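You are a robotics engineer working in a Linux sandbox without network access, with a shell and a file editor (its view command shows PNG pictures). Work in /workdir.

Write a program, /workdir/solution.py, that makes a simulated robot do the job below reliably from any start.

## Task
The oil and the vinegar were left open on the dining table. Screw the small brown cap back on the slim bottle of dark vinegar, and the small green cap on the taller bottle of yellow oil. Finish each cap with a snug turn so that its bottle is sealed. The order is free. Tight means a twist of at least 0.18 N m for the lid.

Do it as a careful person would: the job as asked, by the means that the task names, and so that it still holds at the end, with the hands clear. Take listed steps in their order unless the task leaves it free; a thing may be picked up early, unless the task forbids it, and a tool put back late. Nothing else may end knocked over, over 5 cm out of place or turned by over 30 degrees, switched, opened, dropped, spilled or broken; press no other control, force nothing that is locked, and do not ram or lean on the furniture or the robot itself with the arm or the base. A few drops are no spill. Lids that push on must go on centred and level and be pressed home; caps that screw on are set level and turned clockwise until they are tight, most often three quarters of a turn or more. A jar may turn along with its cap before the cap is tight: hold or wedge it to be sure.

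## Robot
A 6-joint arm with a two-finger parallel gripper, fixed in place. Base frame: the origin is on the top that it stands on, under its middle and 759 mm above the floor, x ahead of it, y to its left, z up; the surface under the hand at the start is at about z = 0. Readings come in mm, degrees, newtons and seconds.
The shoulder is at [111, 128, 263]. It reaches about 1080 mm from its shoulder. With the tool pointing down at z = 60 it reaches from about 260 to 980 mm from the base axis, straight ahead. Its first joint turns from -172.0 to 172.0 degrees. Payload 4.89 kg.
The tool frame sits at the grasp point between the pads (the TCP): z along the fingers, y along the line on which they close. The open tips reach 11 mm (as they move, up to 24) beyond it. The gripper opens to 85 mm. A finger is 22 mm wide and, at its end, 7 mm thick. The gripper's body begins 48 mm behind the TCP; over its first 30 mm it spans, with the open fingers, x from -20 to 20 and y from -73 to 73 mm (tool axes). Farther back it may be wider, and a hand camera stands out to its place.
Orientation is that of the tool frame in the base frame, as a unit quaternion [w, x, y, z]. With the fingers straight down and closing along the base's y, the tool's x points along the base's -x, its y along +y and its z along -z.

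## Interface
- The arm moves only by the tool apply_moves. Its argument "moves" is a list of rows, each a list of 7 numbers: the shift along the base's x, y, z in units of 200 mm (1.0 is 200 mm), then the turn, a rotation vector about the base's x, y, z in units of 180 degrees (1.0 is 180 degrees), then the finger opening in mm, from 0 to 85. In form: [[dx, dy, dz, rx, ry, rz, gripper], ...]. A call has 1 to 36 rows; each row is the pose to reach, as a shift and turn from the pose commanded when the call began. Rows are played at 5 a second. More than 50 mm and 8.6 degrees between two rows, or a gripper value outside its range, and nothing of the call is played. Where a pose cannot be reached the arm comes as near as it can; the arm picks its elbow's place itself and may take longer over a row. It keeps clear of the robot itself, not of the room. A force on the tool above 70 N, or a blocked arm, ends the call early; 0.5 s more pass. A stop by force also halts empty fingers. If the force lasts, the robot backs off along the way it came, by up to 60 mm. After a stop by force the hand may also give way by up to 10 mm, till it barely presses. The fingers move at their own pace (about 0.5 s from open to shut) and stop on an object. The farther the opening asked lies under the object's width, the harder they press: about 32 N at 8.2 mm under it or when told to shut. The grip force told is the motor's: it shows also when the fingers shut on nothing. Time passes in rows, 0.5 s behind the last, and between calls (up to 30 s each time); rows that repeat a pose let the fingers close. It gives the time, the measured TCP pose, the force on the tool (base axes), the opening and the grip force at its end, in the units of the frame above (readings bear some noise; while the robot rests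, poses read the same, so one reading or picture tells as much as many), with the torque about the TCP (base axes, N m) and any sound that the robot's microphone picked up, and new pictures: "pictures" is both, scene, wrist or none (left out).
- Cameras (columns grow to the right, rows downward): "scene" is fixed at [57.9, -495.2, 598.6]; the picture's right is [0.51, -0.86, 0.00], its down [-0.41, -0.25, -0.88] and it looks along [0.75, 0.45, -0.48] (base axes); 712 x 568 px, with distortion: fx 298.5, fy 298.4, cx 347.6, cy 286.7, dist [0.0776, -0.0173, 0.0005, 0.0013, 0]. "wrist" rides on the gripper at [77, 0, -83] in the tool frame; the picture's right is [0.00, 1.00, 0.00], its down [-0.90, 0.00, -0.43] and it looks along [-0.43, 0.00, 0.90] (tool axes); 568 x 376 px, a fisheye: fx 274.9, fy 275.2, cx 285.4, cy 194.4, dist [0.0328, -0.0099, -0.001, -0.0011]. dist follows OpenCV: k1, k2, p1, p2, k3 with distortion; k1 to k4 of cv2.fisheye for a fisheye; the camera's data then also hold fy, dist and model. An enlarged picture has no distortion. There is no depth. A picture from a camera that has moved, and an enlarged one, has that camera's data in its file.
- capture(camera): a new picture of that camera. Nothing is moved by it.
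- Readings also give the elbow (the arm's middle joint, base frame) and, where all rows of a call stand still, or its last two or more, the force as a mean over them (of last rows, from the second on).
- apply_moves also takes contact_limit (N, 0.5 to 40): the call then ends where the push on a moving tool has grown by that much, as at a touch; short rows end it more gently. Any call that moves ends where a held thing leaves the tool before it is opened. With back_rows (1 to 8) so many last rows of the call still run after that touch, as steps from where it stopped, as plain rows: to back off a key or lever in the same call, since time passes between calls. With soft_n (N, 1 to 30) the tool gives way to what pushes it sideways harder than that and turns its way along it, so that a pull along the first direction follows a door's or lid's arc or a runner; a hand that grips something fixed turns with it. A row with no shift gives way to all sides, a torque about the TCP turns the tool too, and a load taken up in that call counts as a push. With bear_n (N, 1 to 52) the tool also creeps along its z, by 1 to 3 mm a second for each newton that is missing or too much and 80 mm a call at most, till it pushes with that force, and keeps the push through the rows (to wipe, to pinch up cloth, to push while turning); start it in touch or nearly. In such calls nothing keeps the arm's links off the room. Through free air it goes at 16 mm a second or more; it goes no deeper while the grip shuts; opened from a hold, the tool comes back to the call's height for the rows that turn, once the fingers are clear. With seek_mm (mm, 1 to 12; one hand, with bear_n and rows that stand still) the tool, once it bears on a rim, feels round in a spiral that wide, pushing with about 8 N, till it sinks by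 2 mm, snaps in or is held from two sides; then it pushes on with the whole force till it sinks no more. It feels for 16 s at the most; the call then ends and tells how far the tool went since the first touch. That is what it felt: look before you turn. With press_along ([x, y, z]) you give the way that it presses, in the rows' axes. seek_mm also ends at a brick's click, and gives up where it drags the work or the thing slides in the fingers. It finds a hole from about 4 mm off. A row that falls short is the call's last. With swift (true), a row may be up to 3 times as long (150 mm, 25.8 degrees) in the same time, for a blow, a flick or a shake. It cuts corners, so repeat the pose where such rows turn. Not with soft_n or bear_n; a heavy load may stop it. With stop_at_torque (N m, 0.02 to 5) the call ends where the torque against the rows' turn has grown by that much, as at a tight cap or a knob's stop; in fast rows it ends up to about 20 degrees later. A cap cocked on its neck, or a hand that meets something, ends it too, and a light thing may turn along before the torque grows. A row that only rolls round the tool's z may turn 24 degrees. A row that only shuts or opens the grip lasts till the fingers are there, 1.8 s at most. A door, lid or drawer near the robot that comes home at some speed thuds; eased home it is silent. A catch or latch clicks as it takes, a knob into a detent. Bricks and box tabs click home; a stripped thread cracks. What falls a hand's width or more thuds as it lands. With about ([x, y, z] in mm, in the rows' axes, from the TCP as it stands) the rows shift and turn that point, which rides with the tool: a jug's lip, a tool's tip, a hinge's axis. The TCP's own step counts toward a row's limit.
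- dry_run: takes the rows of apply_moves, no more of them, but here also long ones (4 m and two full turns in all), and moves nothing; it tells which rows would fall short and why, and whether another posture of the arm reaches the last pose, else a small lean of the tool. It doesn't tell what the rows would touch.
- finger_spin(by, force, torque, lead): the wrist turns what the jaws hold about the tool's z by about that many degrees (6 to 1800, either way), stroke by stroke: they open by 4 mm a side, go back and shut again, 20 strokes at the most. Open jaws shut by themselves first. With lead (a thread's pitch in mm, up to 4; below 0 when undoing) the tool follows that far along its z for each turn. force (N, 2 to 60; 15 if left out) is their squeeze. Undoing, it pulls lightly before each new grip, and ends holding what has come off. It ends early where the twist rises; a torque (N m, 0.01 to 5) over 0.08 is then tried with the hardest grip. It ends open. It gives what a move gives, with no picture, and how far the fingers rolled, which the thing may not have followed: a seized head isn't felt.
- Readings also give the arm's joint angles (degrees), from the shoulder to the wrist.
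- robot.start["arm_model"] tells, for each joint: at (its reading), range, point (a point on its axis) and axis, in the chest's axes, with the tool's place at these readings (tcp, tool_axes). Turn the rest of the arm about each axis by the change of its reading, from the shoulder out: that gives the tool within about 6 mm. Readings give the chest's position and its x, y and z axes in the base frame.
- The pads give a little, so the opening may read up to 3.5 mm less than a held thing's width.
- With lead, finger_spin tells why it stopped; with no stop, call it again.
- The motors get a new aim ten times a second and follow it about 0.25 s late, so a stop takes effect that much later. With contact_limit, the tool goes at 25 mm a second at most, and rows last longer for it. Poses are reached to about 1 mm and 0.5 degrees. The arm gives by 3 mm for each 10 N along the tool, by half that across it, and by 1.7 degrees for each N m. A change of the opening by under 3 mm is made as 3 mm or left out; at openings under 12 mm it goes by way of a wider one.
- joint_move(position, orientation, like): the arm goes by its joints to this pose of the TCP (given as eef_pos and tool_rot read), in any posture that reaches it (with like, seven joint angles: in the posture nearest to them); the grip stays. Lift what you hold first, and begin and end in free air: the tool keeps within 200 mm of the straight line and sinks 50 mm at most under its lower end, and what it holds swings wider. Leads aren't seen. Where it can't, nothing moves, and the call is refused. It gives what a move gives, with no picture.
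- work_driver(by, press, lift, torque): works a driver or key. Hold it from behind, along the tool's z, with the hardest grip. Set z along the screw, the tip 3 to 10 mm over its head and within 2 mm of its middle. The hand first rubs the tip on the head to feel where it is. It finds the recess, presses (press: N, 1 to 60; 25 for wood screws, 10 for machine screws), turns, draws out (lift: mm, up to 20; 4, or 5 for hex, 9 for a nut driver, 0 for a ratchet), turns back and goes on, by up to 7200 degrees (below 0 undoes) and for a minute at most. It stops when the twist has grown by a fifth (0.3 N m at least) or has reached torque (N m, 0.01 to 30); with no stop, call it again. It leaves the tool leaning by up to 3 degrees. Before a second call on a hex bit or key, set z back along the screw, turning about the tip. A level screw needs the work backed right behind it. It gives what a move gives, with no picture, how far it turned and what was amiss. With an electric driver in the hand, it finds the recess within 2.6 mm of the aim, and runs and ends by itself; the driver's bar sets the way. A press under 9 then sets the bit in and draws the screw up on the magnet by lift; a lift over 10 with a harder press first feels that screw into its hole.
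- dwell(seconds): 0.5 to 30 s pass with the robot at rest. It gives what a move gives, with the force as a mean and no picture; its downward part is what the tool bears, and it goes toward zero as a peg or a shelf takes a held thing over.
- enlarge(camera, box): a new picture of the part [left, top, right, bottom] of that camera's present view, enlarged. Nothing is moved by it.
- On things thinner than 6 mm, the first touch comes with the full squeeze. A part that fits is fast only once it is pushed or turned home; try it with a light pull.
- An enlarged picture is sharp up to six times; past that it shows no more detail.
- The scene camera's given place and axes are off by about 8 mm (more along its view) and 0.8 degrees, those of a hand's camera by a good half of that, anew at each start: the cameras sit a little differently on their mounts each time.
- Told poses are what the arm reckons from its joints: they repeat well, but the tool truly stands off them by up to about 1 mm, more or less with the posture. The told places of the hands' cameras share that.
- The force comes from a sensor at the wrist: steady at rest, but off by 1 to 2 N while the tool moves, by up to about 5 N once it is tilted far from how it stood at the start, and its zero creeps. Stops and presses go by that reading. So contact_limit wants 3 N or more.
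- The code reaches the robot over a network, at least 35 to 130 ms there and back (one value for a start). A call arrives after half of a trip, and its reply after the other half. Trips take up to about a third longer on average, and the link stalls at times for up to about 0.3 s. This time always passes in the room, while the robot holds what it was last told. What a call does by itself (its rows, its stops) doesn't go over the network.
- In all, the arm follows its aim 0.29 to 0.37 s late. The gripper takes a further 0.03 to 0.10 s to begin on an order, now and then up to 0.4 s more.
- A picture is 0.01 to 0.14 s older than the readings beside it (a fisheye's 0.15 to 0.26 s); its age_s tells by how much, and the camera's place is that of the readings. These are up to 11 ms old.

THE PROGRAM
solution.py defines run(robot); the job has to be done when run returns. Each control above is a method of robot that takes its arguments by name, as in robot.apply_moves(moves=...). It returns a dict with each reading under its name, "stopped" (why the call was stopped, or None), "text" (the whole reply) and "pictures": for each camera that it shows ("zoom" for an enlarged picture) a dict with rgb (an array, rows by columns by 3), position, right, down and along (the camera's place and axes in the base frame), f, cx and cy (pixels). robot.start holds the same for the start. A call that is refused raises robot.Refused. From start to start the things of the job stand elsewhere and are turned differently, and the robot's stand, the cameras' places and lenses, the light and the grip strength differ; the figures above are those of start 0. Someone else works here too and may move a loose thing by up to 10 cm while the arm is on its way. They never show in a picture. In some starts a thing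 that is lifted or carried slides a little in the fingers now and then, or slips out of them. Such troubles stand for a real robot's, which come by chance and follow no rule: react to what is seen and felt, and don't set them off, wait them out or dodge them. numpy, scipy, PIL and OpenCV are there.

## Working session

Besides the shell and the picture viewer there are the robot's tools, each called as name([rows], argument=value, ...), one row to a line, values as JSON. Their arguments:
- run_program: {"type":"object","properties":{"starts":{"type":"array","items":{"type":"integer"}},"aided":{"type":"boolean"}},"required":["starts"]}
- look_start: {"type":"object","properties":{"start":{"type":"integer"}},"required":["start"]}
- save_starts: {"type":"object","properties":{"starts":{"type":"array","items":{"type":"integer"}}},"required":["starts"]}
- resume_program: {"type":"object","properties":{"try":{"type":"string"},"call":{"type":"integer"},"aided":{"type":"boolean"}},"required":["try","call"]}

Start 0 reads:
clock: 0.0
eef_pos: [558.2, -52.1, 495.9]
tool_rot: [0.001, 0.0, 1.0, 0.0]
ft_force: [0.0, 0.0, 0.0]
moment: [0.0, 0.0, 0.0]
width: 85.1
gripper_force: 0.0
joint angles: [-21.5, -0.9, 0.0, 83.5, 82.7, 90.0, -21.5]
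elbow: [56.1, 9.1, 688.1]
chest position: [-0.2, -0.3, 263.1]
chest axes: [[1.0, 0.0, 0.0], [0.0, 1.0, 0.0], [0.0, 0.0, 1.0]]
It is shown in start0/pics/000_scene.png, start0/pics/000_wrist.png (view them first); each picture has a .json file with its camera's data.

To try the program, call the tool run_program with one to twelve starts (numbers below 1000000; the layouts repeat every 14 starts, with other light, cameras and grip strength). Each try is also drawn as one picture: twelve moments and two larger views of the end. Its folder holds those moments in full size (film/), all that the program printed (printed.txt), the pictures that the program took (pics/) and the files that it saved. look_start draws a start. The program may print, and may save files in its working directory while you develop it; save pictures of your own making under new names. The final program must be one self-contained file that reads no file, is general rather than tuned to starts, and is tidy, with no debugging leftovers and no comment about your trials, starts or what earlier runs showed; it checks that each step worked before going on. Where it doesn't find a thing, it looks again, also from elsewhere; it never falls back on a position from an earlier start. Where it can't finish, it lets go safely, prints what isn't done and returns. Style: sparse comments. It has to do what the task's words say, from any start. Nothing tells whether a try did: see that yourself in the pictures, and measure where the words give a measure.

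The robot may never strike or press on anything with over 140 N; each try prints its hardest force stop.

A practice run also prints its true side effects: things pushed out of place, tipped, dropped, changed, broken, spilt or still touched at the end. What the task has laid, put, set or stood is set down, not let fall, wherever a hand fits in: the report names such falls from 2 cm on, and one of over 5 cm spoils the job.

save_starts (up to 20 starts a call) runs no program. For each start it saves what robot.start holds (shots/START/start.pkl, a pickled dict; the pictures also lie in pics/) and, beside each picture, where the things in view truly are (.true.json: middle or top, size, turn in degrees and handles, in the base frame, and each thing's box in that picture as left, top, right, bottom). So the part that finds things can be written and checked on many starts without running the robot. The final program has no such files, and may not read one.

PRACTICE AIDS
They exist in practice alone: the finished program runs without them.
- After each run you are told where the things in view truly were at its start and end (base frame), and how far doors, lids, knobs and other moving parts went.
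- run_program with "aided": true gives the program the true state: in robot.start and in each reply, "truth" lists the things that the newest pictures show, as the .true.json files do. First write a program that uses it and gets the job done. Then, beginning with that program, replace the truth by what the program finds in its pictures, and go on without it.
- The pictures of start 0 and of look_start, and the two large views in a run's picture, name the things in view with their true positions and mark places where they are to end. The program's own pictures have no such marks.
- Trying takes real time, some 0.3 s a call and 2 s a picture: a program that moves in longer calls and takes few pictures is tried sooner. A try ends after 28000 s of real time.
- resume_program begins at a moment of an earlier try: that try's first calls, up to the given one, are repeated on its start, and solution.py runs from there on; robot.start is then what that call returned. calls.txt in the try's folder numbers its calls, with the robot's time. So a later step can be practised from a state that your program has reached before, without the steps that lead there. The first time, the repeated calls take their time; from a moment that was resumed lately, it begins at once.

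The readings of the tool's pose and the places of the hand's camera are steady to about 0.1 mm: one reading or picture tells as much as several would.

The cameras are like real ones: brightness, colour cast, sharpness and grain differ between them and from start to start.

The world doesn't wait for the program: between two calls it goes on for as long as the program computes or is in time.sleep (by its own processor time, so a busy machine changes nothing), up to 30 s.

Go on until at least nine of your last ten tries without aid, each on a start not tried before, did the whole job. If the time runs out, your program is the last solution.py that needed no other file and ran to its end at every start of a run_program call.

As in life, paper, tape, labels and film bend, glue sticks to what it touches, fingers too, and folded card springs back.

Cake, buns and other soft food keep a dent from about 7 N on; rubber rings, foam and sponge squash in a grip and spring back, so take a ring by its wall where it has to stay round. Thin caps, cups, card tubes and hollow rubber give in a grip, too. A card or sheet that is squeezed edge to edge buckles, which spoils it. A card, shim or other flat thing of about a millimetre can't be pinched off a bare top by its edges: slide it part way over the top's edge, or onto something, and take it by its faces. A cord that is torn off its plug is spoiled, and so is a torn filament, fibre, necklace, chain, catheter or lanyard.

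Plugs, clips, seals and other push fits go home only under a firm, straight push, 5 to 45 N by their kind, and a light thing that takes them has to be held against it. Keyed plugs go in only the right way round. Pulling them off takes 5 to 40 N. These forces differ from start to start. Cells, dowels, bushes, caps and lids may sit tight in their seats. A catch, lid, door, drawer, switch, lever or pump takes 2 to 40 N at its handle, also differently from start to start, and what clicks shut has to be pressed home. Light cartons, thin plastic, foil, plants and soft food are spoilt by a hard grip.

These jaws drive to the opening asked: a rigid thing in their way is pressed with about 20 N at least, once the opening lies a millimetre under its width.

```bash
cd /workdir; ls -laR . | head -50; cat start0/pics/*.json; nproc; free -g; python3 -c "import sys, numpy, scipy, cv2; print(sys.version, numpy.__version__, scipy.__version__, cv2.__version__)"
```

```text
.:
total 16
drwxr-xr-x  4 agent agent 4096 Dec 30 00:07 .
drwxr-xr-x 22 root  root  4096 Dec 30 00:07 ..
drwxr-xr-x  2 agent agent 4096 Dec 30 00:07 pics
drwxr-xr-x  3 agent agent 4096 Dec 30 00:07 start0

./pics:
total 8
drwxr-xr-x 2 agent agent 4096 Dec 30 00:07 .
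drwxr-xr-x 4 agent agent 4096 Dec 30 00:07 ..

./start0:
total 12
drwxr-xr-x 3 agent agent 4096 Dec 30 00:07 .
drwxr-xr-x 4 agent agent 4096 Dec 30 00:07 ..
drwxr-xr-x 2 agent agent 4096 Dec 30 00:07 pics

./start0/pics:
total 1004
drwxr-xr-x 2 agent agent   4096 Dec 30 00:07 .
drwxr-xr-x 3 agent agent   4096 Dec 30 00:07 ..
-rw-r--r-- 1 agent agent    273 Jan  1  1970 000_scene.json
-rw-r--r-- 1 agent agent 641735 Jan  1  1970 000_scene.png
-rw-r--r-- 1 agent agent    269 Jan  1  1970 000_wrist.json
-rw-r--r-- 1 agent agent 367033 Jan  1  1970 000_wrist.png
{"position": [57.9, -495.2, 598.6], "right": [0.5128, -0.8585, 0.0], "down": [-0.4115, -0.2458, -0.8776], "along": [0.7534, 0.4501, -0.4794], "f": 298.5, "cx": 347.6, "cy": 286.7, "fy": 298.4, "dist": [0.0776, -0.0173, 0.0005, 0.0013, 0], "model": "radial", "age_s": 0.117}{"position": [481.6, -51.9, 578.8], "right": [-0.0011, 1.0, 0.0009], "down": [0.9026, 0.0006, 0.4304], "along": [0.4304, 0.0013, -0.9026], "f": 274.9, "cx": 285.4, "cy": 194.4, "fy": 275.2, "dist": [0.0328, -0.0099, -0.001, -0.0011], "model": "fisheye", "age_s": 0.201}2
               total        used        free      shared  buff/cache   available
Mem:               3           0           3           0           0           3
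Swap:              0           0           0
3.13.15 (main, Aug  5 2026, 12:25:43) [GCC 15.3.0] 2.3.5 1.16.1 4.12.0
```

View /workdir/start0/pics/000_scene.png

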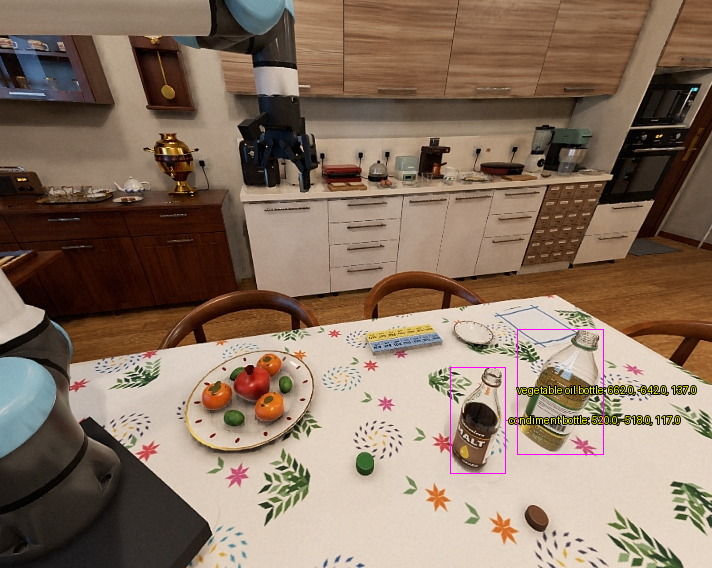

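View /workdir/start0/pics/000_wrist.png

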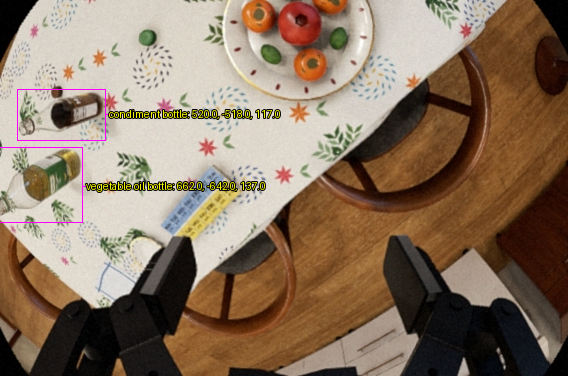

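save_starts(starts=[0,1,2,3,4,5,6,7,8,9,10,11,12,13])

```text
shots/0: start.pkl, pics/000_scene.true.json, pics/000_wrist.true.json
shots/1: start.pkl, pics/000_scene.true.json, pics/000_wrist.true.json
shots/2: start.pkl, pics/000_scene.true.json, pics/000_wrist.true.json
shots/3: start.pkl, pics/000_scene.true.json, pics/000_wrist.true.json
shots/4: start.pkl, pics/000_scene.true.json, pics/000_wrist.true.json
shots/5: start.pkl, pics/000_scene.true.json, pics/000_wrist.true.json
shots/6: start.pkl, pics/000_scene.true.json, pics/000_wrist.true.json
shots/7: start.pkl, pics/000_scene.true.json, pics/000_wrist.true.json
shots/8: start.pkl, pics/000_scene.true.json, pics/000_wrist.true.json
shots/9: start.pkl, pics/000_scene.true.json, pics/000_wrist.true.json
shots/10: start.pkl, pics/000_scene.true.json, pics/000_wrist.true.json
shots/11: start.pkl, pics/000_scene.true.json, pics/000_wrist.true.json
shots/12: start.pkl, pics/000_scene.true.json, pics/000_wrist.true.json
shots/13: start.pkl, pics/000_scene.true.json, pics/000_wrist.true.json
```

```bash
cd /workdir; ls -R shots/0; cat shots/0/pics/*.true.json; echo; python3 -c "
import pickle
d=pickle.load(open('shots/0/start.pkl','rb'))
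for k,v in d.items():
    if k=='pictures':
        for c,p in v.items(): print(c,{a:(b if a!='rgb' else b.shape) for a,b in p.items()})
    else: print(k,repr(v))
"
for i in $(seq 1 13); do echo $i; cat shots/$i/pics/000_scene.true.json; echo; done
```

```text
shots/0:
pics
start.pkl

shots/0/pics:
000_scene.json
000_scene.png
000_scene.true.json
000_wrist.json
000_wrist.png
000_wrist.true.json
{"time_s": 0.0, "things": [{"name": "condiment bottle", "centre": [520.0, -518.0, 117.0], "size": [66.0, 66.0, 233.0], "yaw": -106.0, "tilt": 0, "foot_top_z": [0.0, 233.0], "box": [450, 367, 505, 473]}, {"name": "vegetable oil bottle", "centre": [662.0, -642.0, 137.0], "size": [80.0, 80.0, 273.0], "yaw": 160.0, "tilt": 0, "foot_top_z": [0.0, 273.0], "box": [517, 329, 603, 454]}]}{"time_s": 0.0, "things": [{"name": "condiment bottle", "centre": [520.0, -518.0, 117.0], "size": [66.0, 66.0, 233.0], "yaw": -106.0, "tilt": 0, "foot_top_z": [0.0, 233.0], "box": [17, 89, 105, 140]}, {"name": "vegetable oil bottle", "centre": [662.0, -642.0, 137.0], "size": [80.0, 80.0, 273.0], "yaw": 160.0, "tilt": 0, "foot_top_z": [0.0, 273.0], "box": [-6, 147, 82, 222]}]}
stopped None
text 'clock: 0.0\neef_pos: [558.2, -52.1, 495.9]\ntool_rot: [0.001, 0.0, 1.0, 0.0]\nft_force: [0.0, 0.0, 0.0]\nmoment: [0.0, 0.0, 0.0]\nwidth: 85.1\ngripper_force: 0.0\njoint angles: [-21.5, -0.9, 0.0, 83.5, 82.7, 90.0, -21.5]\nelbow: [56.1, 9.1, 688.1]\nchest position: [-0.2, -0.3, 263.1]\nchest axes: [[1.0, 0.0, 0.0], [0.0, 1.0, 0.0], [0.0, 0.0, 1.0]]'
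clock 0.0
eef_pos [558.2, -52.1, 495.9]
tool_rot [0.001, 0.0, 1.0, 0.0]
ft_force [0.0, 0.0, 0.0]
moment [0.0, 0.0, 0.0]
width 85.1
gripper_force 0.0
joint angles [-21.5, -0.9, 0.0, 83.5, 82.7, 90.0, -21.5]
elbow [56.1, 9.1, 688.1]
chest position [-0.2, -0.3, 263.1]
chest axes [[1.0, 0.0, 0.0], [0.0, 1.0, 0.0], [0.0, 0.0, 1.0]]
scene {'position': array([  57.9, -495.2,  598.6]), 'right': array([ 0.5128, -0.8585,  0.    ]), 'down': array([-0.4115, -0.2458, -0.8776]), 'along': array([ 0.7534,  0.4501, -0.4794]), 'f': 298.5, 'cx': 347.6, 'cy': 286.7, 'fy': 298.4, 'dist': array([ 0.0776, -0.0173,  0.0005,  0.0013,  0.    ]), 'model': 'radial', 'age_s': 0.117, 'rgb': (568, 712, 3)}
wrist {'position': array([481.6, -51.9, 578.8]), 'right': array([-1.1e-03,  1.0e+00,  9.0e-04]), 'down': array([9.026e-01, 6.000e-04, 4.304e-01]), 'along': array([ 0.4304,  0.0013, -0.9026]), 'f': 274.9, 'cx': 285.4, 'cy': 194.4, 'fy': 275.2, 'dist': array([ 0.0328, -0.0099, -0.001 , -0.0011]), 'model': 'fisheye', 'age_s': 0.201, 'rgb': (376, 568, 3)}
arm_model {'at': [-21.48, -0.88, 0.0, 83.54, 82.74, 90.01, -21.48], 'range': [[-170.0, 170.0], [-95.0, 112.0], [0.0, 0.0], [2.0, 164.0], [-66.0, 273.0], [-170.0, 170.0], [-175.0, 175.0]], 'point': [[60.0, 0.0, 0.0], [110.5, 128.4, 0.0], [110.5, 128.4, 0.0], [56.5, 8.9, 425.0], [418.3, -133.4, 475.1], [464.8, -15.3, 475.1], [557.9, -52.0, 375.2]], 'axis': [[0.0, 0.0, 1.0], [0.3661, 0.9306, 0.0], [0.0, 0.0, 0.0], [0.3661, 0.9306, 0.0], [-0.3661, -0.9306, 0.0], [-0.9306, 0.3661, -0.0013], [0.0011, -0.0007, -1.0]], 'slides': [False, False, False, False, False, False, False], 'tcp': [558.1, -52.0, 233.1], 'tool_axes': [[-1.0, -0.0001, -0.0011], [-0.0001, 1.0, -0.0007], [0.0011, -0.0007, -1.0]]}
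1
{"time_s": 0.0, "things": [{"name": "condiment bottle", "centre": [337.0, 744.0, 117.0], "size": [66.0, 66.0, 233.0], "yaw": 153.0, "tilt": 0, "foot_top_z": [0.0, 233.0], "box": [301, 476, 349, 527]}, {"name": "vegetable oil bottle", "centre": [-19.0, 764.0, 137.0], "size": [80.0, 80.0, 273.0], "yaw": 128.0, "tilt": 0, "foot_top_z": [0.0, 273.0], "box": [433, 267, 505, 349]}, {"name": "lid", "centre": [70.0, 620.0, 9.0], "size": [37.0, 37.0, 18.0], "yaw": -90.0, "tilt": 0, "foot_top_z": [0.0, 18.0], "box": [348, 309, 368, 332]}]}
2
{"time_s": 0.0, "things": [{"name": "condiment bottle", "centre": [640.0, -96.0, 117.0], "size": [66.0, 66.0, 233.0], "yaw": 118.0, "tilt": 0, "foot_top_z": [0.0, 233.0], "box": [309, 365, 361, 420]}, {"name": "vegetable oil bottle", "centre": [854.0, -62.0, 137.0], "size": [80.0, 80.0, 273.0], "yaw": 90.0, "tilt": 0, "foot_top_z": [0.0, 273.0], "box": [122, 356, 216, 427]}, {"name": "persimmon", "centre": [389.0, 78.0, 31.0], "size": [66.0, 63.0, 50.0], "yaw": -180.0, "tilt": 5, "foot_top_z": [2.0, 60.0], "box": [475, 528, 526, 580]}]}
3
{"time_s": 0.0, "things": [{"name": "condiment bottle", "centre": [550.0, -334.0, 117.0], "size": [66.0, 66.0, 233.0], "yaw": 93.0, "tilt": 0, "foot_top_z": [0.0, 233.0], "box": [309, 224, 344, 287]}, {"name": "vegetable oil bottle", "centre": [890.0, -150.0, 137.0], "size": [80.0, 80.0, 273.0], "yaw": 63.0, "tilt": 0, "foot_top_z": [0.0, 273.0], "box": [318, 427, 373, 486]}, {"name": "persimmon", "centre": [389.0, -57.0, 30.0], "size": [66.0, 63.0, 50.0], "yaw": -131.0, "tilt": 4, "foot_top_z": [3.0, 58.0], "box": [458, 235, 487, 265]}, {"name": "pomegranate", "centre": [350.0, 10.0, 44.0], "size": [84.0, 80.0, 80.0], "yaw": -160.0, "tilt": 0, "foot_top_z": [4.0, 84.0], "box": [489, 223, 529, 262]}]}
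4
{"time_s": 0.0, "things": [{"name": "condiment bottle", "centre": [587.0, -205.0, 117.0], "size": [66.0, 66.0, 233.0], "yaw": 7.0, "tilt": 0, "foot_top_z": [0.0, 233.0], "box": [233, 341, 274, 436]}, {"name": "vegetable oil bottle", "centre": [821.0, -450.0, 137.0], "size": [80.0, 80.0, 273.0], "yaw": 174.0, "tilt": 0, "foot_top_z": [0.0, 273.0], "box": [361, 285, 396, 379]}]}
5
{"time_s": 0.0, "things": [{"name": "condiment bottle", "centre": [309.0, -551.0, 117.0], "size": [66.0, 66.0, 233.0], "yaw": 96.0, "tilt": 0, "foot_top_z": [0.0, 233.0], "box": [355, 450, 400, 497]}, {"name": "vegetable oil bottle", "centre": [268.0, -861.0, 137.0], "size": [80.0, 80.0, 273.0], "yaw": -79.0, "tilt": 0, "foot_top_z": [0.0, 273.0], "box": [138, 393, 220, 458]}]}
6
{"time_s": 0.0, "things": [{"name": "condiment bottle", "centre": [236.0, 790.0, 117.0], "size": [66.0, 66.0, 233.0], "yaw": 171.0, "tilt": 0, "foot_top_z": [0.0, 233.0], "box": [260, 285, 301, 326]}, {"name": "vegetable oil bottle", "centre": [76.0, 878.0, 137.0], "size": [80.0, 80.0, 273.0], "yaw": 65.0, "tilt": 0, "foot_top_z": [0.0, 273.0], "box": [287, 374, 340, 427]}, {"name": "persimmon", "centre": [-78.0, 389.0, 31.0], "size": [66.0, 63.0, 50.0], "yaw": -90.0, "tilt": 5, "foot_top_z": [2.0, 60.0], "box": [523, 239, 558, 273]}]}
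7
{"time_s": 0.0, "things": [{"name": "condiment bottle", "centre": [159.0, -757.0, 117.0], "size": [66.0, 66.0, 233.0], "yaw": 21.0, "tilt": 0, "foot_top_z": [0.0, 233.0], "box": [358, 355, 371, 406]}, {"name": "vegetable oil bottle", "centre": [251.0, -490.0, 137.0], "size": [80.0, 80.0, 273.0], "yaw": -109.0, "tilt": 0, "foot_top_z": [0.0, 273.0], "box": [342, 363, 363, 439]}]}
8
{"time_s": 0.0, "things": [{"name": "condiment bottle", "centre": [701.0, -189.0, 117.0], "size": [66.0, 66.0, 233.0], "yaw": -151.0, "tilt": 0, "foot_top_z": [0.0, 233.0], "box": [471, 377, 520, 471]}, {"name": "vegetable oil bottle", "centre": [929.0, -53.0, 137.0], "size": [80.0, 80.0, 273.0], "yaw": 93.0, "tilt": 0, "foot_top_z": [0.0, 273.0], "box": [495, 295, 553, 392]}, {"name": "persimmon", "centre": [339.0, 128.0, 31.0], "size": [66.0, 63.0, 50.0], "yaw": -180.0, "tilt": 5, "foot_top_z": [2.0, 60.0], "box": [274, 387, 301, 411]}, {"name": "pomegranate", "centre": [300.0, 60.0, 44.0], "size": [84.0, 80.0, 80.0], "yaw": -160.0, "tilt": 0, "foot_top_z": [4.0, 84.0], "box": [260, 406, 298, 443]}, {"name": "feijoa", "centre": [378.0, 60.0, 21.0], "size": [49.0, 32.0, 33.0], "yaw": 90.0, "tilt": 0, "foot_top_z": [4.0, 37.0], "box": [304, 409, 319, 428]}, {"name": "persimmon", "centre": [339.0, -7.0, 30.0], "size": [66.0, 63.0, 50.0], "yaw": -131.0, "tilt": 4, "foot_top_z": [3.0, 58.0], "box": [291, 430, 320, 461]}, {"name": "feijoa", "centre": [261.0, 128.0, 21.0], "size": [49.0, 32.0, 33.0], "yaw": -150.0, "tilt": 0, "foot_top_z": [4.0, 37.0], "box": [248, 407, 266, 425]}, {"name": "fruit platter", "centre": [300.0, 60.0, 12.0], "size": [300.0, 285.0, 24.0], "yaw": -180.0, "tilt": 0, "foot_top_z": [0.0, 24.0], "box": [212, 382, 345, 501]}]}
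9
{"time_s": 0.0, "things": [{"name": "condiment bottle", "centre": [163.0, 859.0, 117.0], "size": [66.0, 66.0, 233.0], "yaw": 80.0, "tilt": 0, "foot_top_z": [0.0, 233.0], "box": [465, 368, 541, 411]}, {"name": "vegetable oil bottle", "centre": [191.0, 673.0, 137.0], "size": [80.0, 80.0, 273.0], "yaw": -30.0, "tilt": 0, "foot_top_z": [0.0, 273.0], "box": [397, 388, 458, 441]}, {"name": "persimmon", "centre": [-78.0, 389.0, 31.0], "size": [66.0, 63.0, 50.0], "yaw": -90.0, "tilt": 5, "foot_top_z": [2.0, 60.0], "box": [281, 322, 305, 344]}]}
10
{"time_s": 0.0, "things": [{"name": "condiment bottle", "centre": [807.0, -161.0, 117.0], "size": [66.0, 66.0, 233.0], "yaw": -92.0, "tilt": 0, "foot_top_z": [0.0, 233.0], "box": [260, 350, 288, 437]}, {"name": "vegetable oil bottle", "centre": [924.0, -145.0, 137.0], "size": [80.0, 80.0, 273.0], "yaw": 16.0, "tilt": 0, "foot_top_z": [0.0, 273.0], "box": [212, 333, 253, 434]}, {"name": "pomegranate", "centre": [350.0, 10.0, 44.0], "size": [84.0, 80.0, 80.0], "yaw": -160.0, "tilt": 0, "foot_top_z": [4.0, 84.0], "box": [425, 491, 477, 556]}]}
11
{"time_s": 0.0, "things": [{"name": "condiment bottle", "centre": [109.0, 885.0, 117.0], "size": [66.0, 66.0, 233.0], "yaw": -122.0, "tilt": 0, "foot_top_z": [0.0, 233.0], "box": [322, 409, 360, 450]}, {"name": "vegetable oil bottle", "centre": [60.0, 780.0, 137.0], "size": [80.0, 80.0, 273.0], "yaw": 171.0, "tilt": 0, "foot_top_z": [0.0, 273.0], "box": [326, 343, 374, 391]}]}
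12
{"time_s": 0.0, "things": [{"name": "condiment bottle", "centre": [169.0, 780.0, 117.0], "size": [66.0, 66.0, 233.0], "yaw": -68.0, "tilt": 0, "foot_top_z": [0.0, 233.0], "box": [221, 308, 279, 449]}, {"name": "vegetable oil bottle", "centre": [47.0, 867.0, 137.0], "size": [80.0, 80.0, 273.0], "yaw": -111.0, "tilt": 0, "foot_top_z": [0.0, 273.0], "box": [97, 347, 203, 529]}, {"name": "persimmon", "centre": [57.0, 389.0, 30.0], "size": [66.0, 63.0, 50.0], "yaw": -41.0, "tilt": 4, "foot_top_z": [3.0, 58.0], "box": [514, 497, 571, 559]}, {"name": "pomegranate", "centre": [-10.0, 350.0, 44.0], "size": [84.0, 80.0, 80.0], "yaw": -70.0, "tilt": 0, "foot_top_z": [4.0, 84.0], "box": [545, 537, 626, 583]}, {"name": "lid", "centre": [220.0, 570.0, 9.0], "size": [37.0, 37.0, 18.0], "yaw": -90.0, "tilt": 0, "foot_top_z": [0.0, 18.0], "box": [392, 403, 417, 430]}]}
13
{"time_s": 0.0, "things": [{"name": "condiment bottle", "centre": [242.0, -624.0, 117.0], "size": [66.0, 66.0, 233.0], "yaw": 7.0, "tilt": 0, "foot_top_z": [0.0, 233.0], "box": [306, 408, 345, 448]}, {"name": "vegetable oil bottle", "centre": [683.0, -600.0, 137.0], "size": [80.0, 80.0, 273.0], "yaw": -26.0, "tilt": 0, "foot_top_z": [0.0, 273.0], "box": [438, 198, 504, 274]}]}
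```

```bash
cd /workdir; mkdir -p v; python3 -c "
import cv2, numpy as np, pickle, json
for g in range(0,14,4):
    ims=[]
    for i in range(g,min(g+4,14)):
        d=pickle.load(open(f'shots/{i}/start.pkl','rb'))
        im=d['pictures']['scene']['rgb'][:,:,::-1].copy()
        print(i, im.shape, d['eef_pos'], d['tool_rot'], d['joint angles'], d['pictures']['scene']['position'], d['pictures']['scene']['f'], d['pictures']['wrist']['rgb'].shape, d['pictures']['wrist']['f'], d['pictures']['wrist']['position'],d['pictures']['wrist']['model'])
        print('   ',[(t['name'],t['centre']) for t in json.load(open(f'shots/{i}/pics/000_wrist.true.json'))['things']])
        cv2.putText(im,str(i),(10,30),0,1,(0,0,255),2)
        ims.append(cv2.resize(im,(712,568)))
    while len(ims)<4: ims.append(ims[0]*0)
    cv2.imwrite(f'v/sc{g}.png',np.vstack([np.hstack(ims[:2]),np.hstack(ims[2:])]))
ims=[]
for i in range(15):
    d=pickle.load(open(f'shots/{i%14}/start.pkl','rb'))
    im=d['pictures']['wrist']['rgb'][:,:,::-1].copy()
    cv2.putText(im,str(i),(10,30),0,1,(0,0,255),2)
    ims.append(cv2.resize(im,(568,376)))
cv2.imwrite('v/wr.png',np.vstack([np.hstack(ims[i:i+3]) for i in range(0,15,3)]))
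"
```

```text
0 (568, 712, 3) [558.2, -52.1, 495.9] [0.001, 0.0, 1.0, 0.0] [-21.5, -0.9, 0.0, 83.5, 82.7, 90.0, -21.5] [  57.9 -495.2  598.6] 298.5 (376, 568, 3) 274.9 [481.6 -51.9 578.8] fisheye
    [('condiment bottle', [520.0, -518.0, 117.0]), ('vegetable oil bottle', [662.0, -642.0, 137.0])]
1 (568, 712, 3) [73.6, 529.5, 441.9] [0.0, 0.001, 1.0, 0.001] [73.9, 2.7, 0.0, 87.8, 90.6, 90.0, 73.9] [ 302.3  759.4 1057.6] 623.2 (376, 568, 3) 274.9 [ -2.9 529.3 524.4] fisheye
    [('condiment bottle', [337.0, 744.0, 117.0]), ('vegetable oil bottle', [-19.0, 764.0, 137.0]), ('lid', [70.0, 620.0, 9.0])]
2 (568, 712, 3) [542.5, 102.5, 447.1] [-0.001, 0.001, 1.0, 0.0] [-3.7, -2.3, 0.0, 92.0, 89.7, 90.0, -3.7] [ 622.7  -30.6 1126.1] 759.8 (376, 568, 3) 274.9 [465.9 102.6 529.9] fisheye
    [('condiment bottle', [640.0, -96.0, 117.0]), ('vegetable oil bottle', [854.0, -62.0, 137.0]), ('persimmon', [389.0, 78.0, 31.0])]
3 (568, 712, 3) [484.7, -115.9, 450.8] [0.0, 0.0, 1.0, 0.001] [-33.0, -9.8, 0.0, 98.1, 88.2, 89.9, -33.1] [ 882.2 -139.9 1044. ] 492.6 (376, 568, 3) 274.9 [ 408.2 -116.3  533.7] fisheye
    [('condiment bottle', [550.0, -334.0, 117.0]), ('vegetable oil bottle', [890.0, -150.0, 137.0]), ('persimmon', [389.0, -57.0, 30.0]), ('pomegranate', [350.0, 10.0, 44.0])]
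4 (568, 712, 3) [488.6, -252.5, 458.2] [0.0, 0.0, 1.0, 0.0] [-46.1, -1.7, 0.0, 89.9, 88.1, 90.0, -46.1] [ 229.  -498.   598.6] 268.8 (376, 568, 3) 274.9 [ 411.8 -252.6  540.8] fisheye
    [('condiment bottle', [587.0, -205.0, 117.0]), ('vegetable oil bottle', [821.0, -450.0, 137.0])]
5 (568, 712, 3) [-181.5, -754.4, 384.2] [0.0, 0.0, 1.0, 0.0] [-117.5, 43.5, 0.0, 38.6, 82.1, 90.0, -117.5] [ 335.9 -594.9 1109.9] 630.1 (376, 568, 3) 274.9 [-258.5 -754.5  466.7] fisheye
    [('condiment bottle', [309.0, -551.0, 117.0]), ('vegetable oil bottle', [268.0, -861.0, 137.0])]
6 (568, 712, 3) [-242.4, 434.1, 440.4] [0.0, 0.0, 1.0, 0.0] [110.2, 2.7, 0.0, 88.1, 90.8, 90.0, 110.2] [  55.7  820.1 1503.5] 762.8 (376, 568, 3) 274.9 [-319.6  434.1  522.9] fisheye
    [('condiment bottle', [236.0, 790.0, 117.0]), ('vegetable oil bottle', [76.0, 878.0, 137.0]), ('persimmon', [-78.0, 389.0, 31.0])]
7 (568, 712, 3) [292.2, -324.5, 467.2] [0.0, 0.0, 1.0, 0.0] [-74.1, -15.6, 0.0, 100.2, 84.6, 90.0, -74.1] [398.9 639.6 603.4] 284.5 (376, 568, 3) 274.9 [ 215.3 -324.9  549.8] fisheye
    [('condiment bottle', [159.0, -757.0, 117.0]), ('vegetable oil bottle', [251.0, -490.0, 137.0])]
8 (568, 712, 3) [436.7, 162.4, 420.1] [0.0, 0.0, 1.0, 0.0] [4.3, -14.2, 0.0, 106.1, 91.9, 90.0, 4.3] [ 223.9 -492.1  758.1] 352.4 (376, 568, 3) 274.9 [359.6 162.6 502.8] fisheye
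    [('condiment bottle', [701.0, -189.0, 117.0]), ('vegetable oil bottle', [929.0, -53.0, 137.0]), ('persimmon', [339.0, 128.0, 31.0]), ('pomegranate', [300.0, 60.0, 44.0]), ('feijoa', [378.0, 60.0, 21.0]), ('persimmon', [339.0, -7.0, 30.0]), ('feijoa', [261.0, 128.0, 21.0]), ('fruit platter', [300.0, 60.0, 12.0])]
9 (568, 712, 3) [-243.3, 504.8, 418.6] [0.0, 0.0, 1.0, -0.001] [107.9, 11.1, 0.0, 81.7, 92.8, 90.0, 107.9] [214.7 500.9 754.6] 255.0 (376, 568, 3) 274.9 [-319.9  504.9  501. ] fisheye
    [('condiment bottle', [163.0, 859.0, 117.0]), ('vegetable oil bottle', [191.0, 673.0, 137.0]), ('persimmon', [-78.0, 389.0, 31.0])]
10 (568, 712, 3) [474.0, 14.8, 474.0] [0.001, -0.001, 1.0, 0.0] [-16.8, -13.4, 0.0, 97.6, 84.3, 90.0, -16.9] [402.9 490.2 601.2] 304.9 (376, 568, 3) 274.9 [397.2  14.  556.4] fisheye
    [('condiment bottle', [807.0, -161.0, 117.0]), ('vegetable oil bottle', [924.0, -145.0, 137.0]), ('pomegranate', [350.0, 10.0, 44.0])]
11 (568, 712, 3) [-313.2, 464.3, 407.0] [-0.001, 0.0, 1.0, -0.001] [115.8, 12.2, 0.0, 82.1, 94.2, 89.9, 115.7] [  73.9  781.3 1534.8] 762.8 (376, 568, 3) 274.9 [-389.8  464.6  489.7] fisheye
    [('condiment bottle', [109.0, 885.0, 117.0]), ('vegetable oil bottle', [60.0, 780.0, 137.0])]
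12 (568, 712, 3) [159.7, 455.7, 443.4] [0.0, 0.0, 1.0, 0.0] [61.0, -6.1, 0.0, 96.1, 90.1, 90.0, 61.0] [-418.8  553.3  820.5] 681.8 (376, 568, 3) 274.9 [ 82.9 455.7 525.9] fisheye
    [('condiment bottle', [169.0, 780.0, 117.0]), ('vegetable oil bottle', [47.0, 867.0, 137.0]), ('persimmon', [57.0, 389.0, 30.0]), ('pomegranate', [-10.0, 350.0, 44.0]), ('lid', [220.0, 570.0, 9.0])]
13 (568, 712, 3) [79.4, -451.5, 443.2] [0.0, -0.001, 1.0, 0.0] [-104.8, -8.2, 0.0, 98.0, 89.8, 90.0, -104.9] [ 274.5 -640.3 1148.4] 571.9 (376, 568, 3) 274.9 [   2.5 -451.5  525.6] fisheye
    [('condiment bottle', [242.0, -624.0, 117.0]), ('vegetable oil bottle', [683.0, -600.0, 137.0])]
```

View /workdir/v/sc0.png

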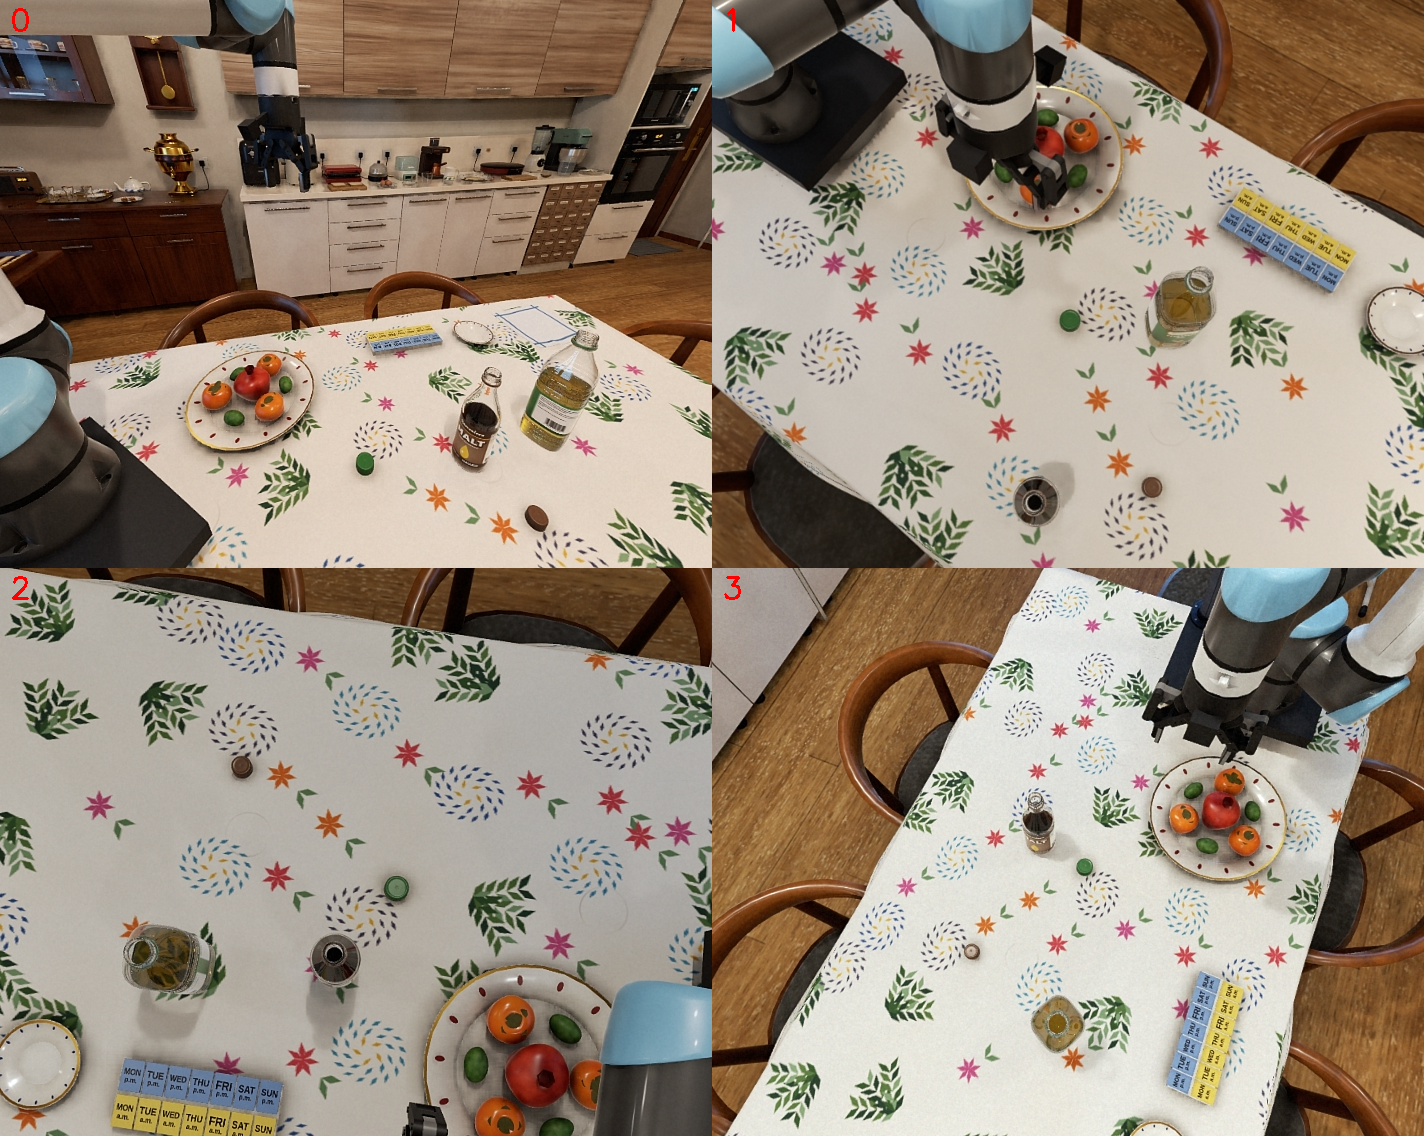

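View /workdir/v/sc4.png

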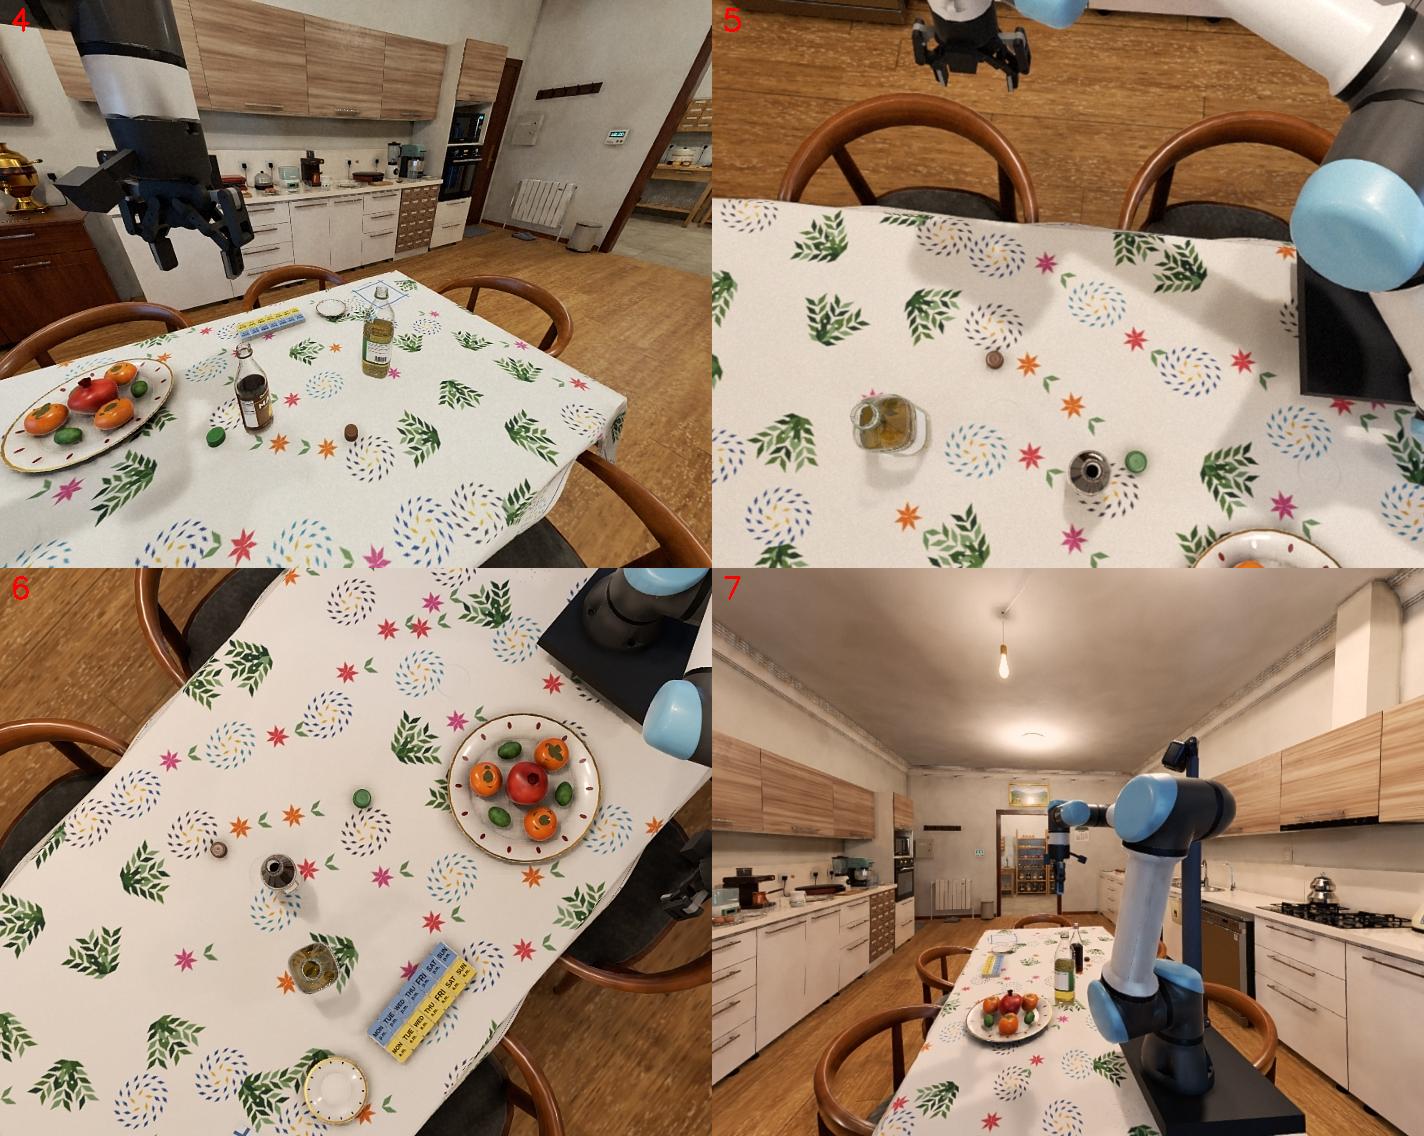

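View /workdir/v/sc8.png

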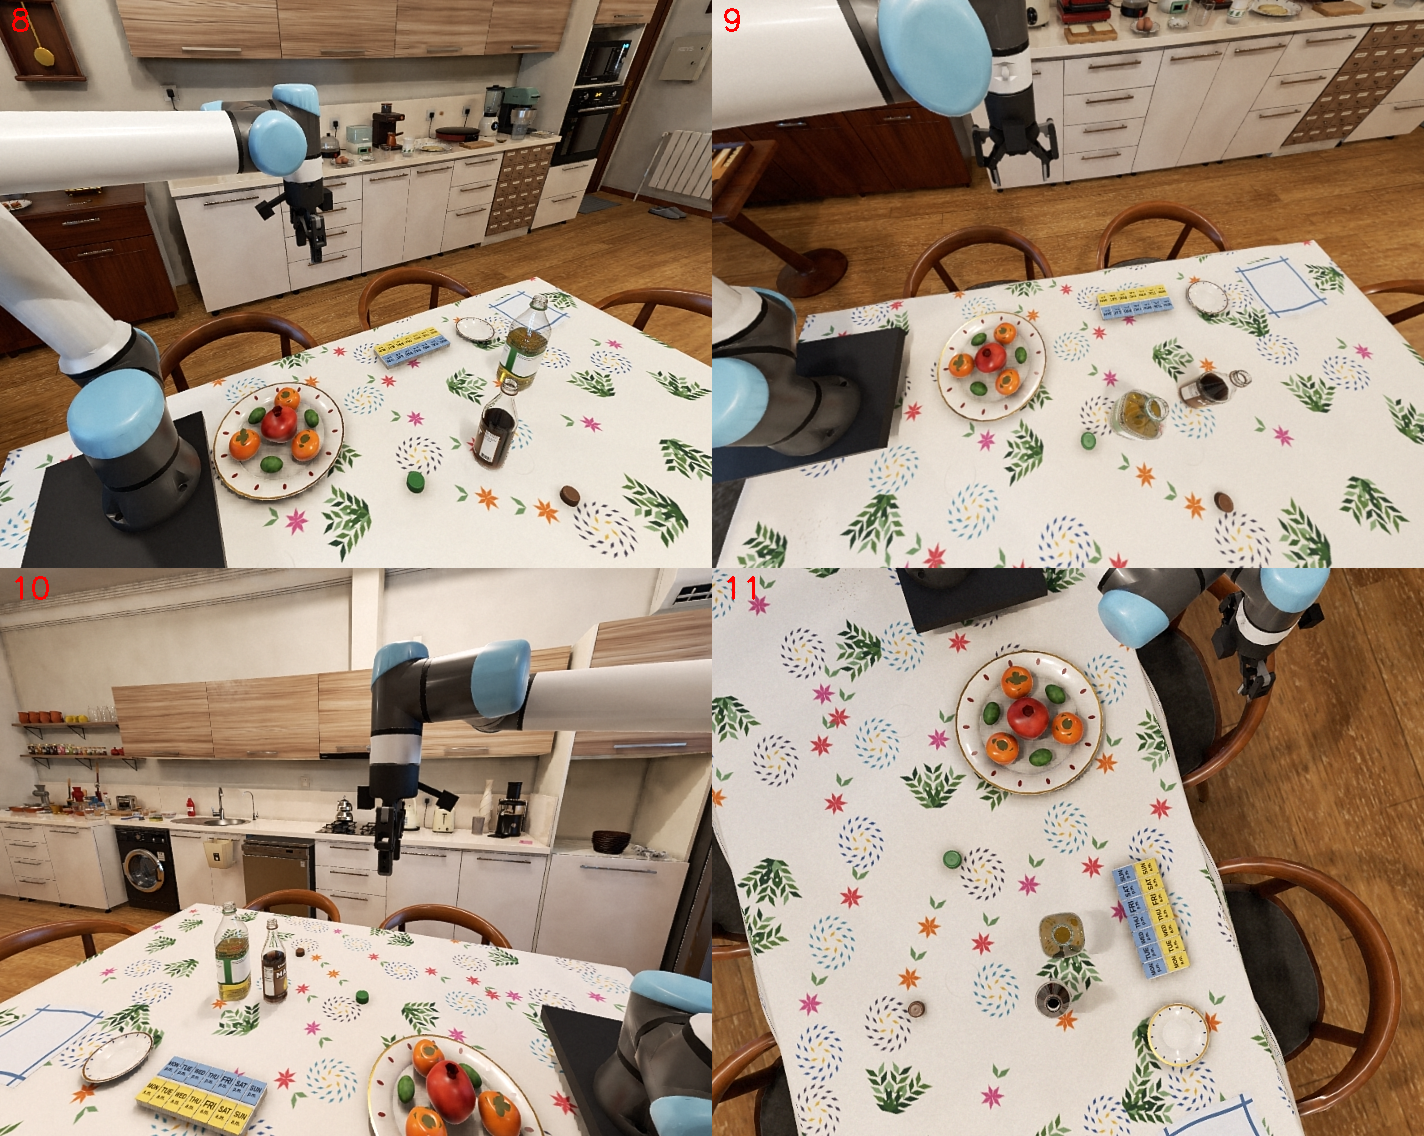

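View /workdir/v/sc12.png

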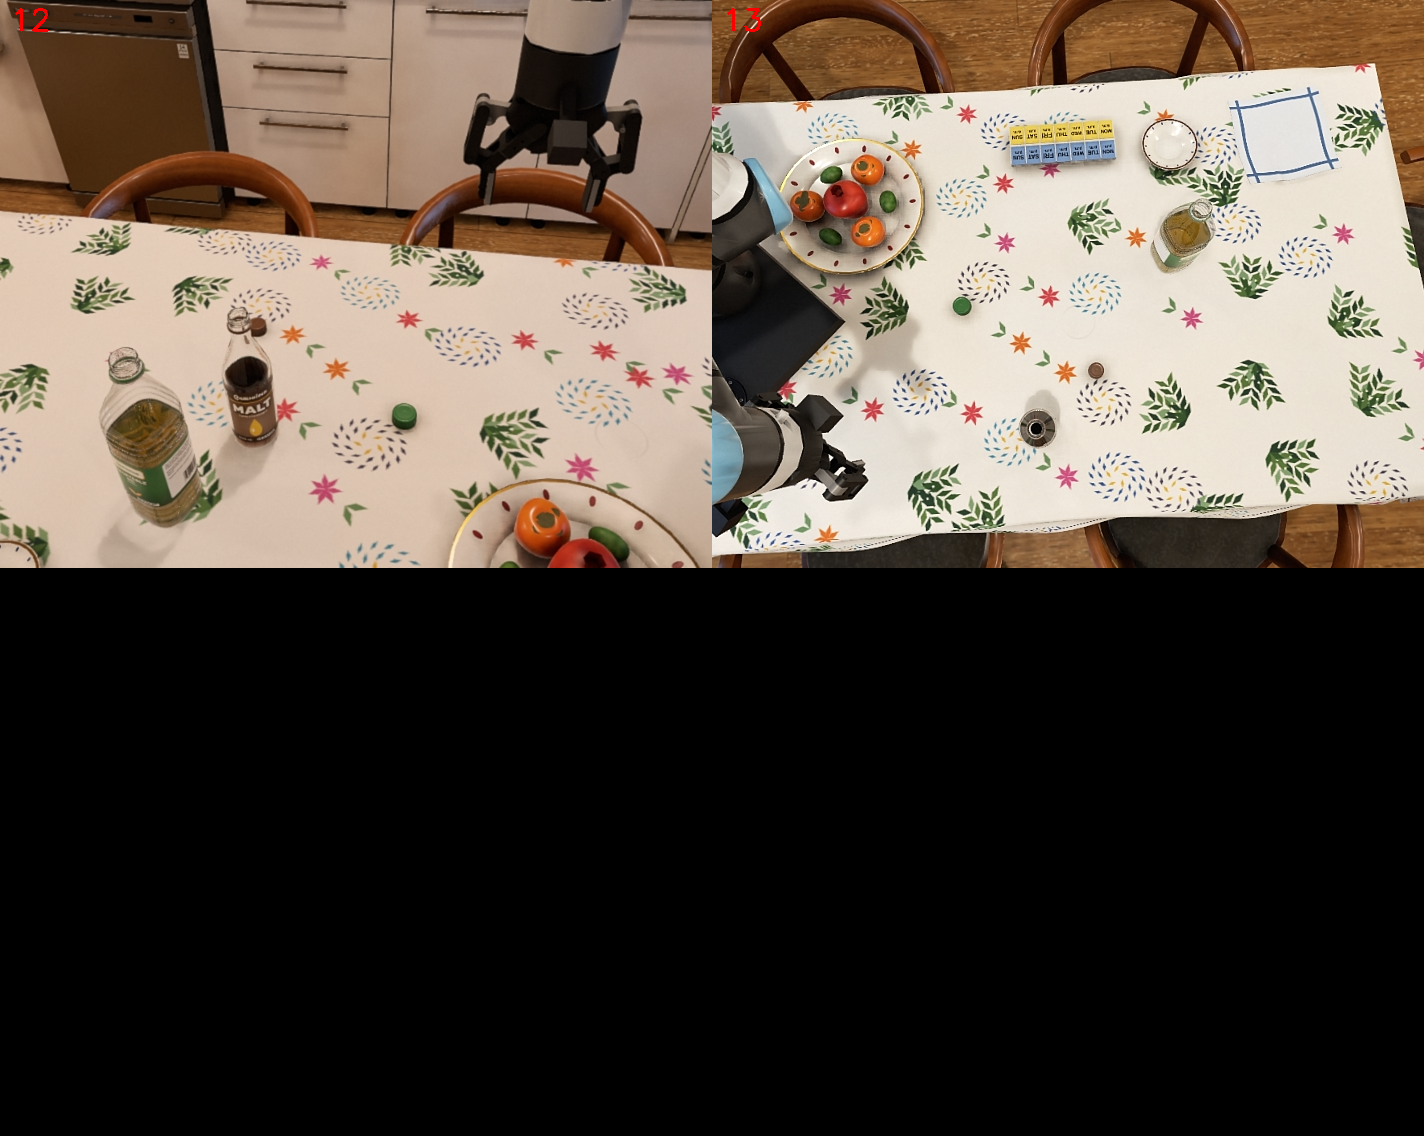

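```bash
cd /workdir; cat > kin.py <<'E'
import pickle, json, numpy as np
for i in range(14):
    d=pickle.load(open(f'shots/{i}/start.pkl','rb'))
    m=d['arm_model']; P=np.array(m['point']); 
    th=json.load(open(f'shots/{i}/pics/000_scene.true.json'))['things']
    print(i,d['chest position'],P[0],np.round(np.linalg.norm(np.diff(P,axis=0),axis=1),1),round(np.linalg.norm(P[-1]-m['tcp']),1),[(t['name'][:4],round(np.hypot(t['centre'][0]-P[0][0],t['centre'][1]-P[0][1]))) for t in th if 'bottle' in t['name']], round(np.hypot(*(np.array(th[0]['centre'])-th[1]['centre'])[:2])))
print(m['range'])
E
python3 kin.py; python3 -c "import torch" ; python3 -c "import sklearn"; pip list 2>/dev/null; which gcc g++
```

```text
0 [-0.2, -0.3, 263.1] [60.  0.  0.] [138.    0.  444.8 392.  126.9 141.4] 142.1 [('cond', 693), ('vege', 880)] 189
1 [-0.1, 0.2, 263.1] [60.  0.  0.] [138.    0.  444.8 392.  127.  141.4] 142.1 [('cond', 794), ('vege', 768)] 357
2 [0.0, -0.1, 263.0] [60.  0.  0.] [138.    0.  444.8 392.  127.  141.4] 142.1 [('cond', 588), ('vege', 796)] 217
3 [-0.1, -0.1, 263.1] [60.  0.  0.] [138.    0.  444.8 392.  127.  141.5] 142.0 [('cond', 593), ('vege', 843)] 387
4 [0.1, -0.0, 262.9] [60.  0.  0.] [138.    0.  444.7 392.  126.9 141.4] 142.0 [('cond', 565), ('vege', 884)] 339
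5 [0.1, -0.2, 263.1] [60.  0.  0.] [138.    0.  444.8 392.  127.  141.5] 142.1 [('cond', 605), ('vege', 886)] 313
6 [-0.1, 0.1, 262.9] [60.  0.  0.] [138.    0.  444.8 392.1 126.9 141.4] 142.1 [('cond', 809), ('vege', 878)] 183
7 [0.1, -0.1, 262.8] [60.  0.  0.] [138.    0.  444.8 392.  127.  141.4] 142.0 [('cond', 763), ('vege', 526)] 282
8 [0.0, -0.1, 263.2] [60.  0.  0.] [138.    0.  444.7 392.  127.1 141.4] 142.0 [('cond', 668), ('vege', 871)] 265
9 [0.1, -0.0, 262.9] [60.  0.  0.] [138.    0.  444.8 392.  126.9 141.4] 142.0 [('cond', 865), ('vege', 686)] 188
10 [0.0, -0.1, 262.9] [60.  0.  0.] [138.    0.  444.8 392.  127.  141.3] 142.1 [('cond', 764), ('vege', 876)] 118
11 [0.2, -0.0, 263.0] [60.  0.  0.] [138.    0.  444.8 392.  127.  141.4] 142.0 [('cond', 886), ('vege', 780)] 116
12 [-0.1, -0.0, 263.0] [60.  0.  0.] [138.    0.  444.7 391.9 127.  141.4] 142.0 [('cond', 788), ('vege', 867)] 150
13 [0.0, -0.0, 263.0] [60.  0.  0.] [138.    0.  444.7 392.  127.  141.4] 142.1 [('cond', 650), ('vege', 865)] 442
[[-170.0, 170.0], [-95.0, 112.0], [0.0, 0.0], [2.0, 164.0], [-66.0, 273.0], [-170.0, 170.0], [-175.0, 175.0]]Traceback (most recent call last):
  File "<string>", line 1, in <module>
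    import torch
ModuleNotFoundError: No module named 'torch'
Traceback (most recent call last):
  File "<string>", line 1, in <module>
    import sklearn
ModuleNotFoundError: No module named 'sklearn'
which: no gcc in (/usr/local/sbin:/usr/local/bin:/usr/sbin:/usr/bin:/sbin:/bin)
which: no g++ in (/usr/local/sbin:/usr/local/bin:/usr/sbin:/usr/bin:/sbin:/bin)
```

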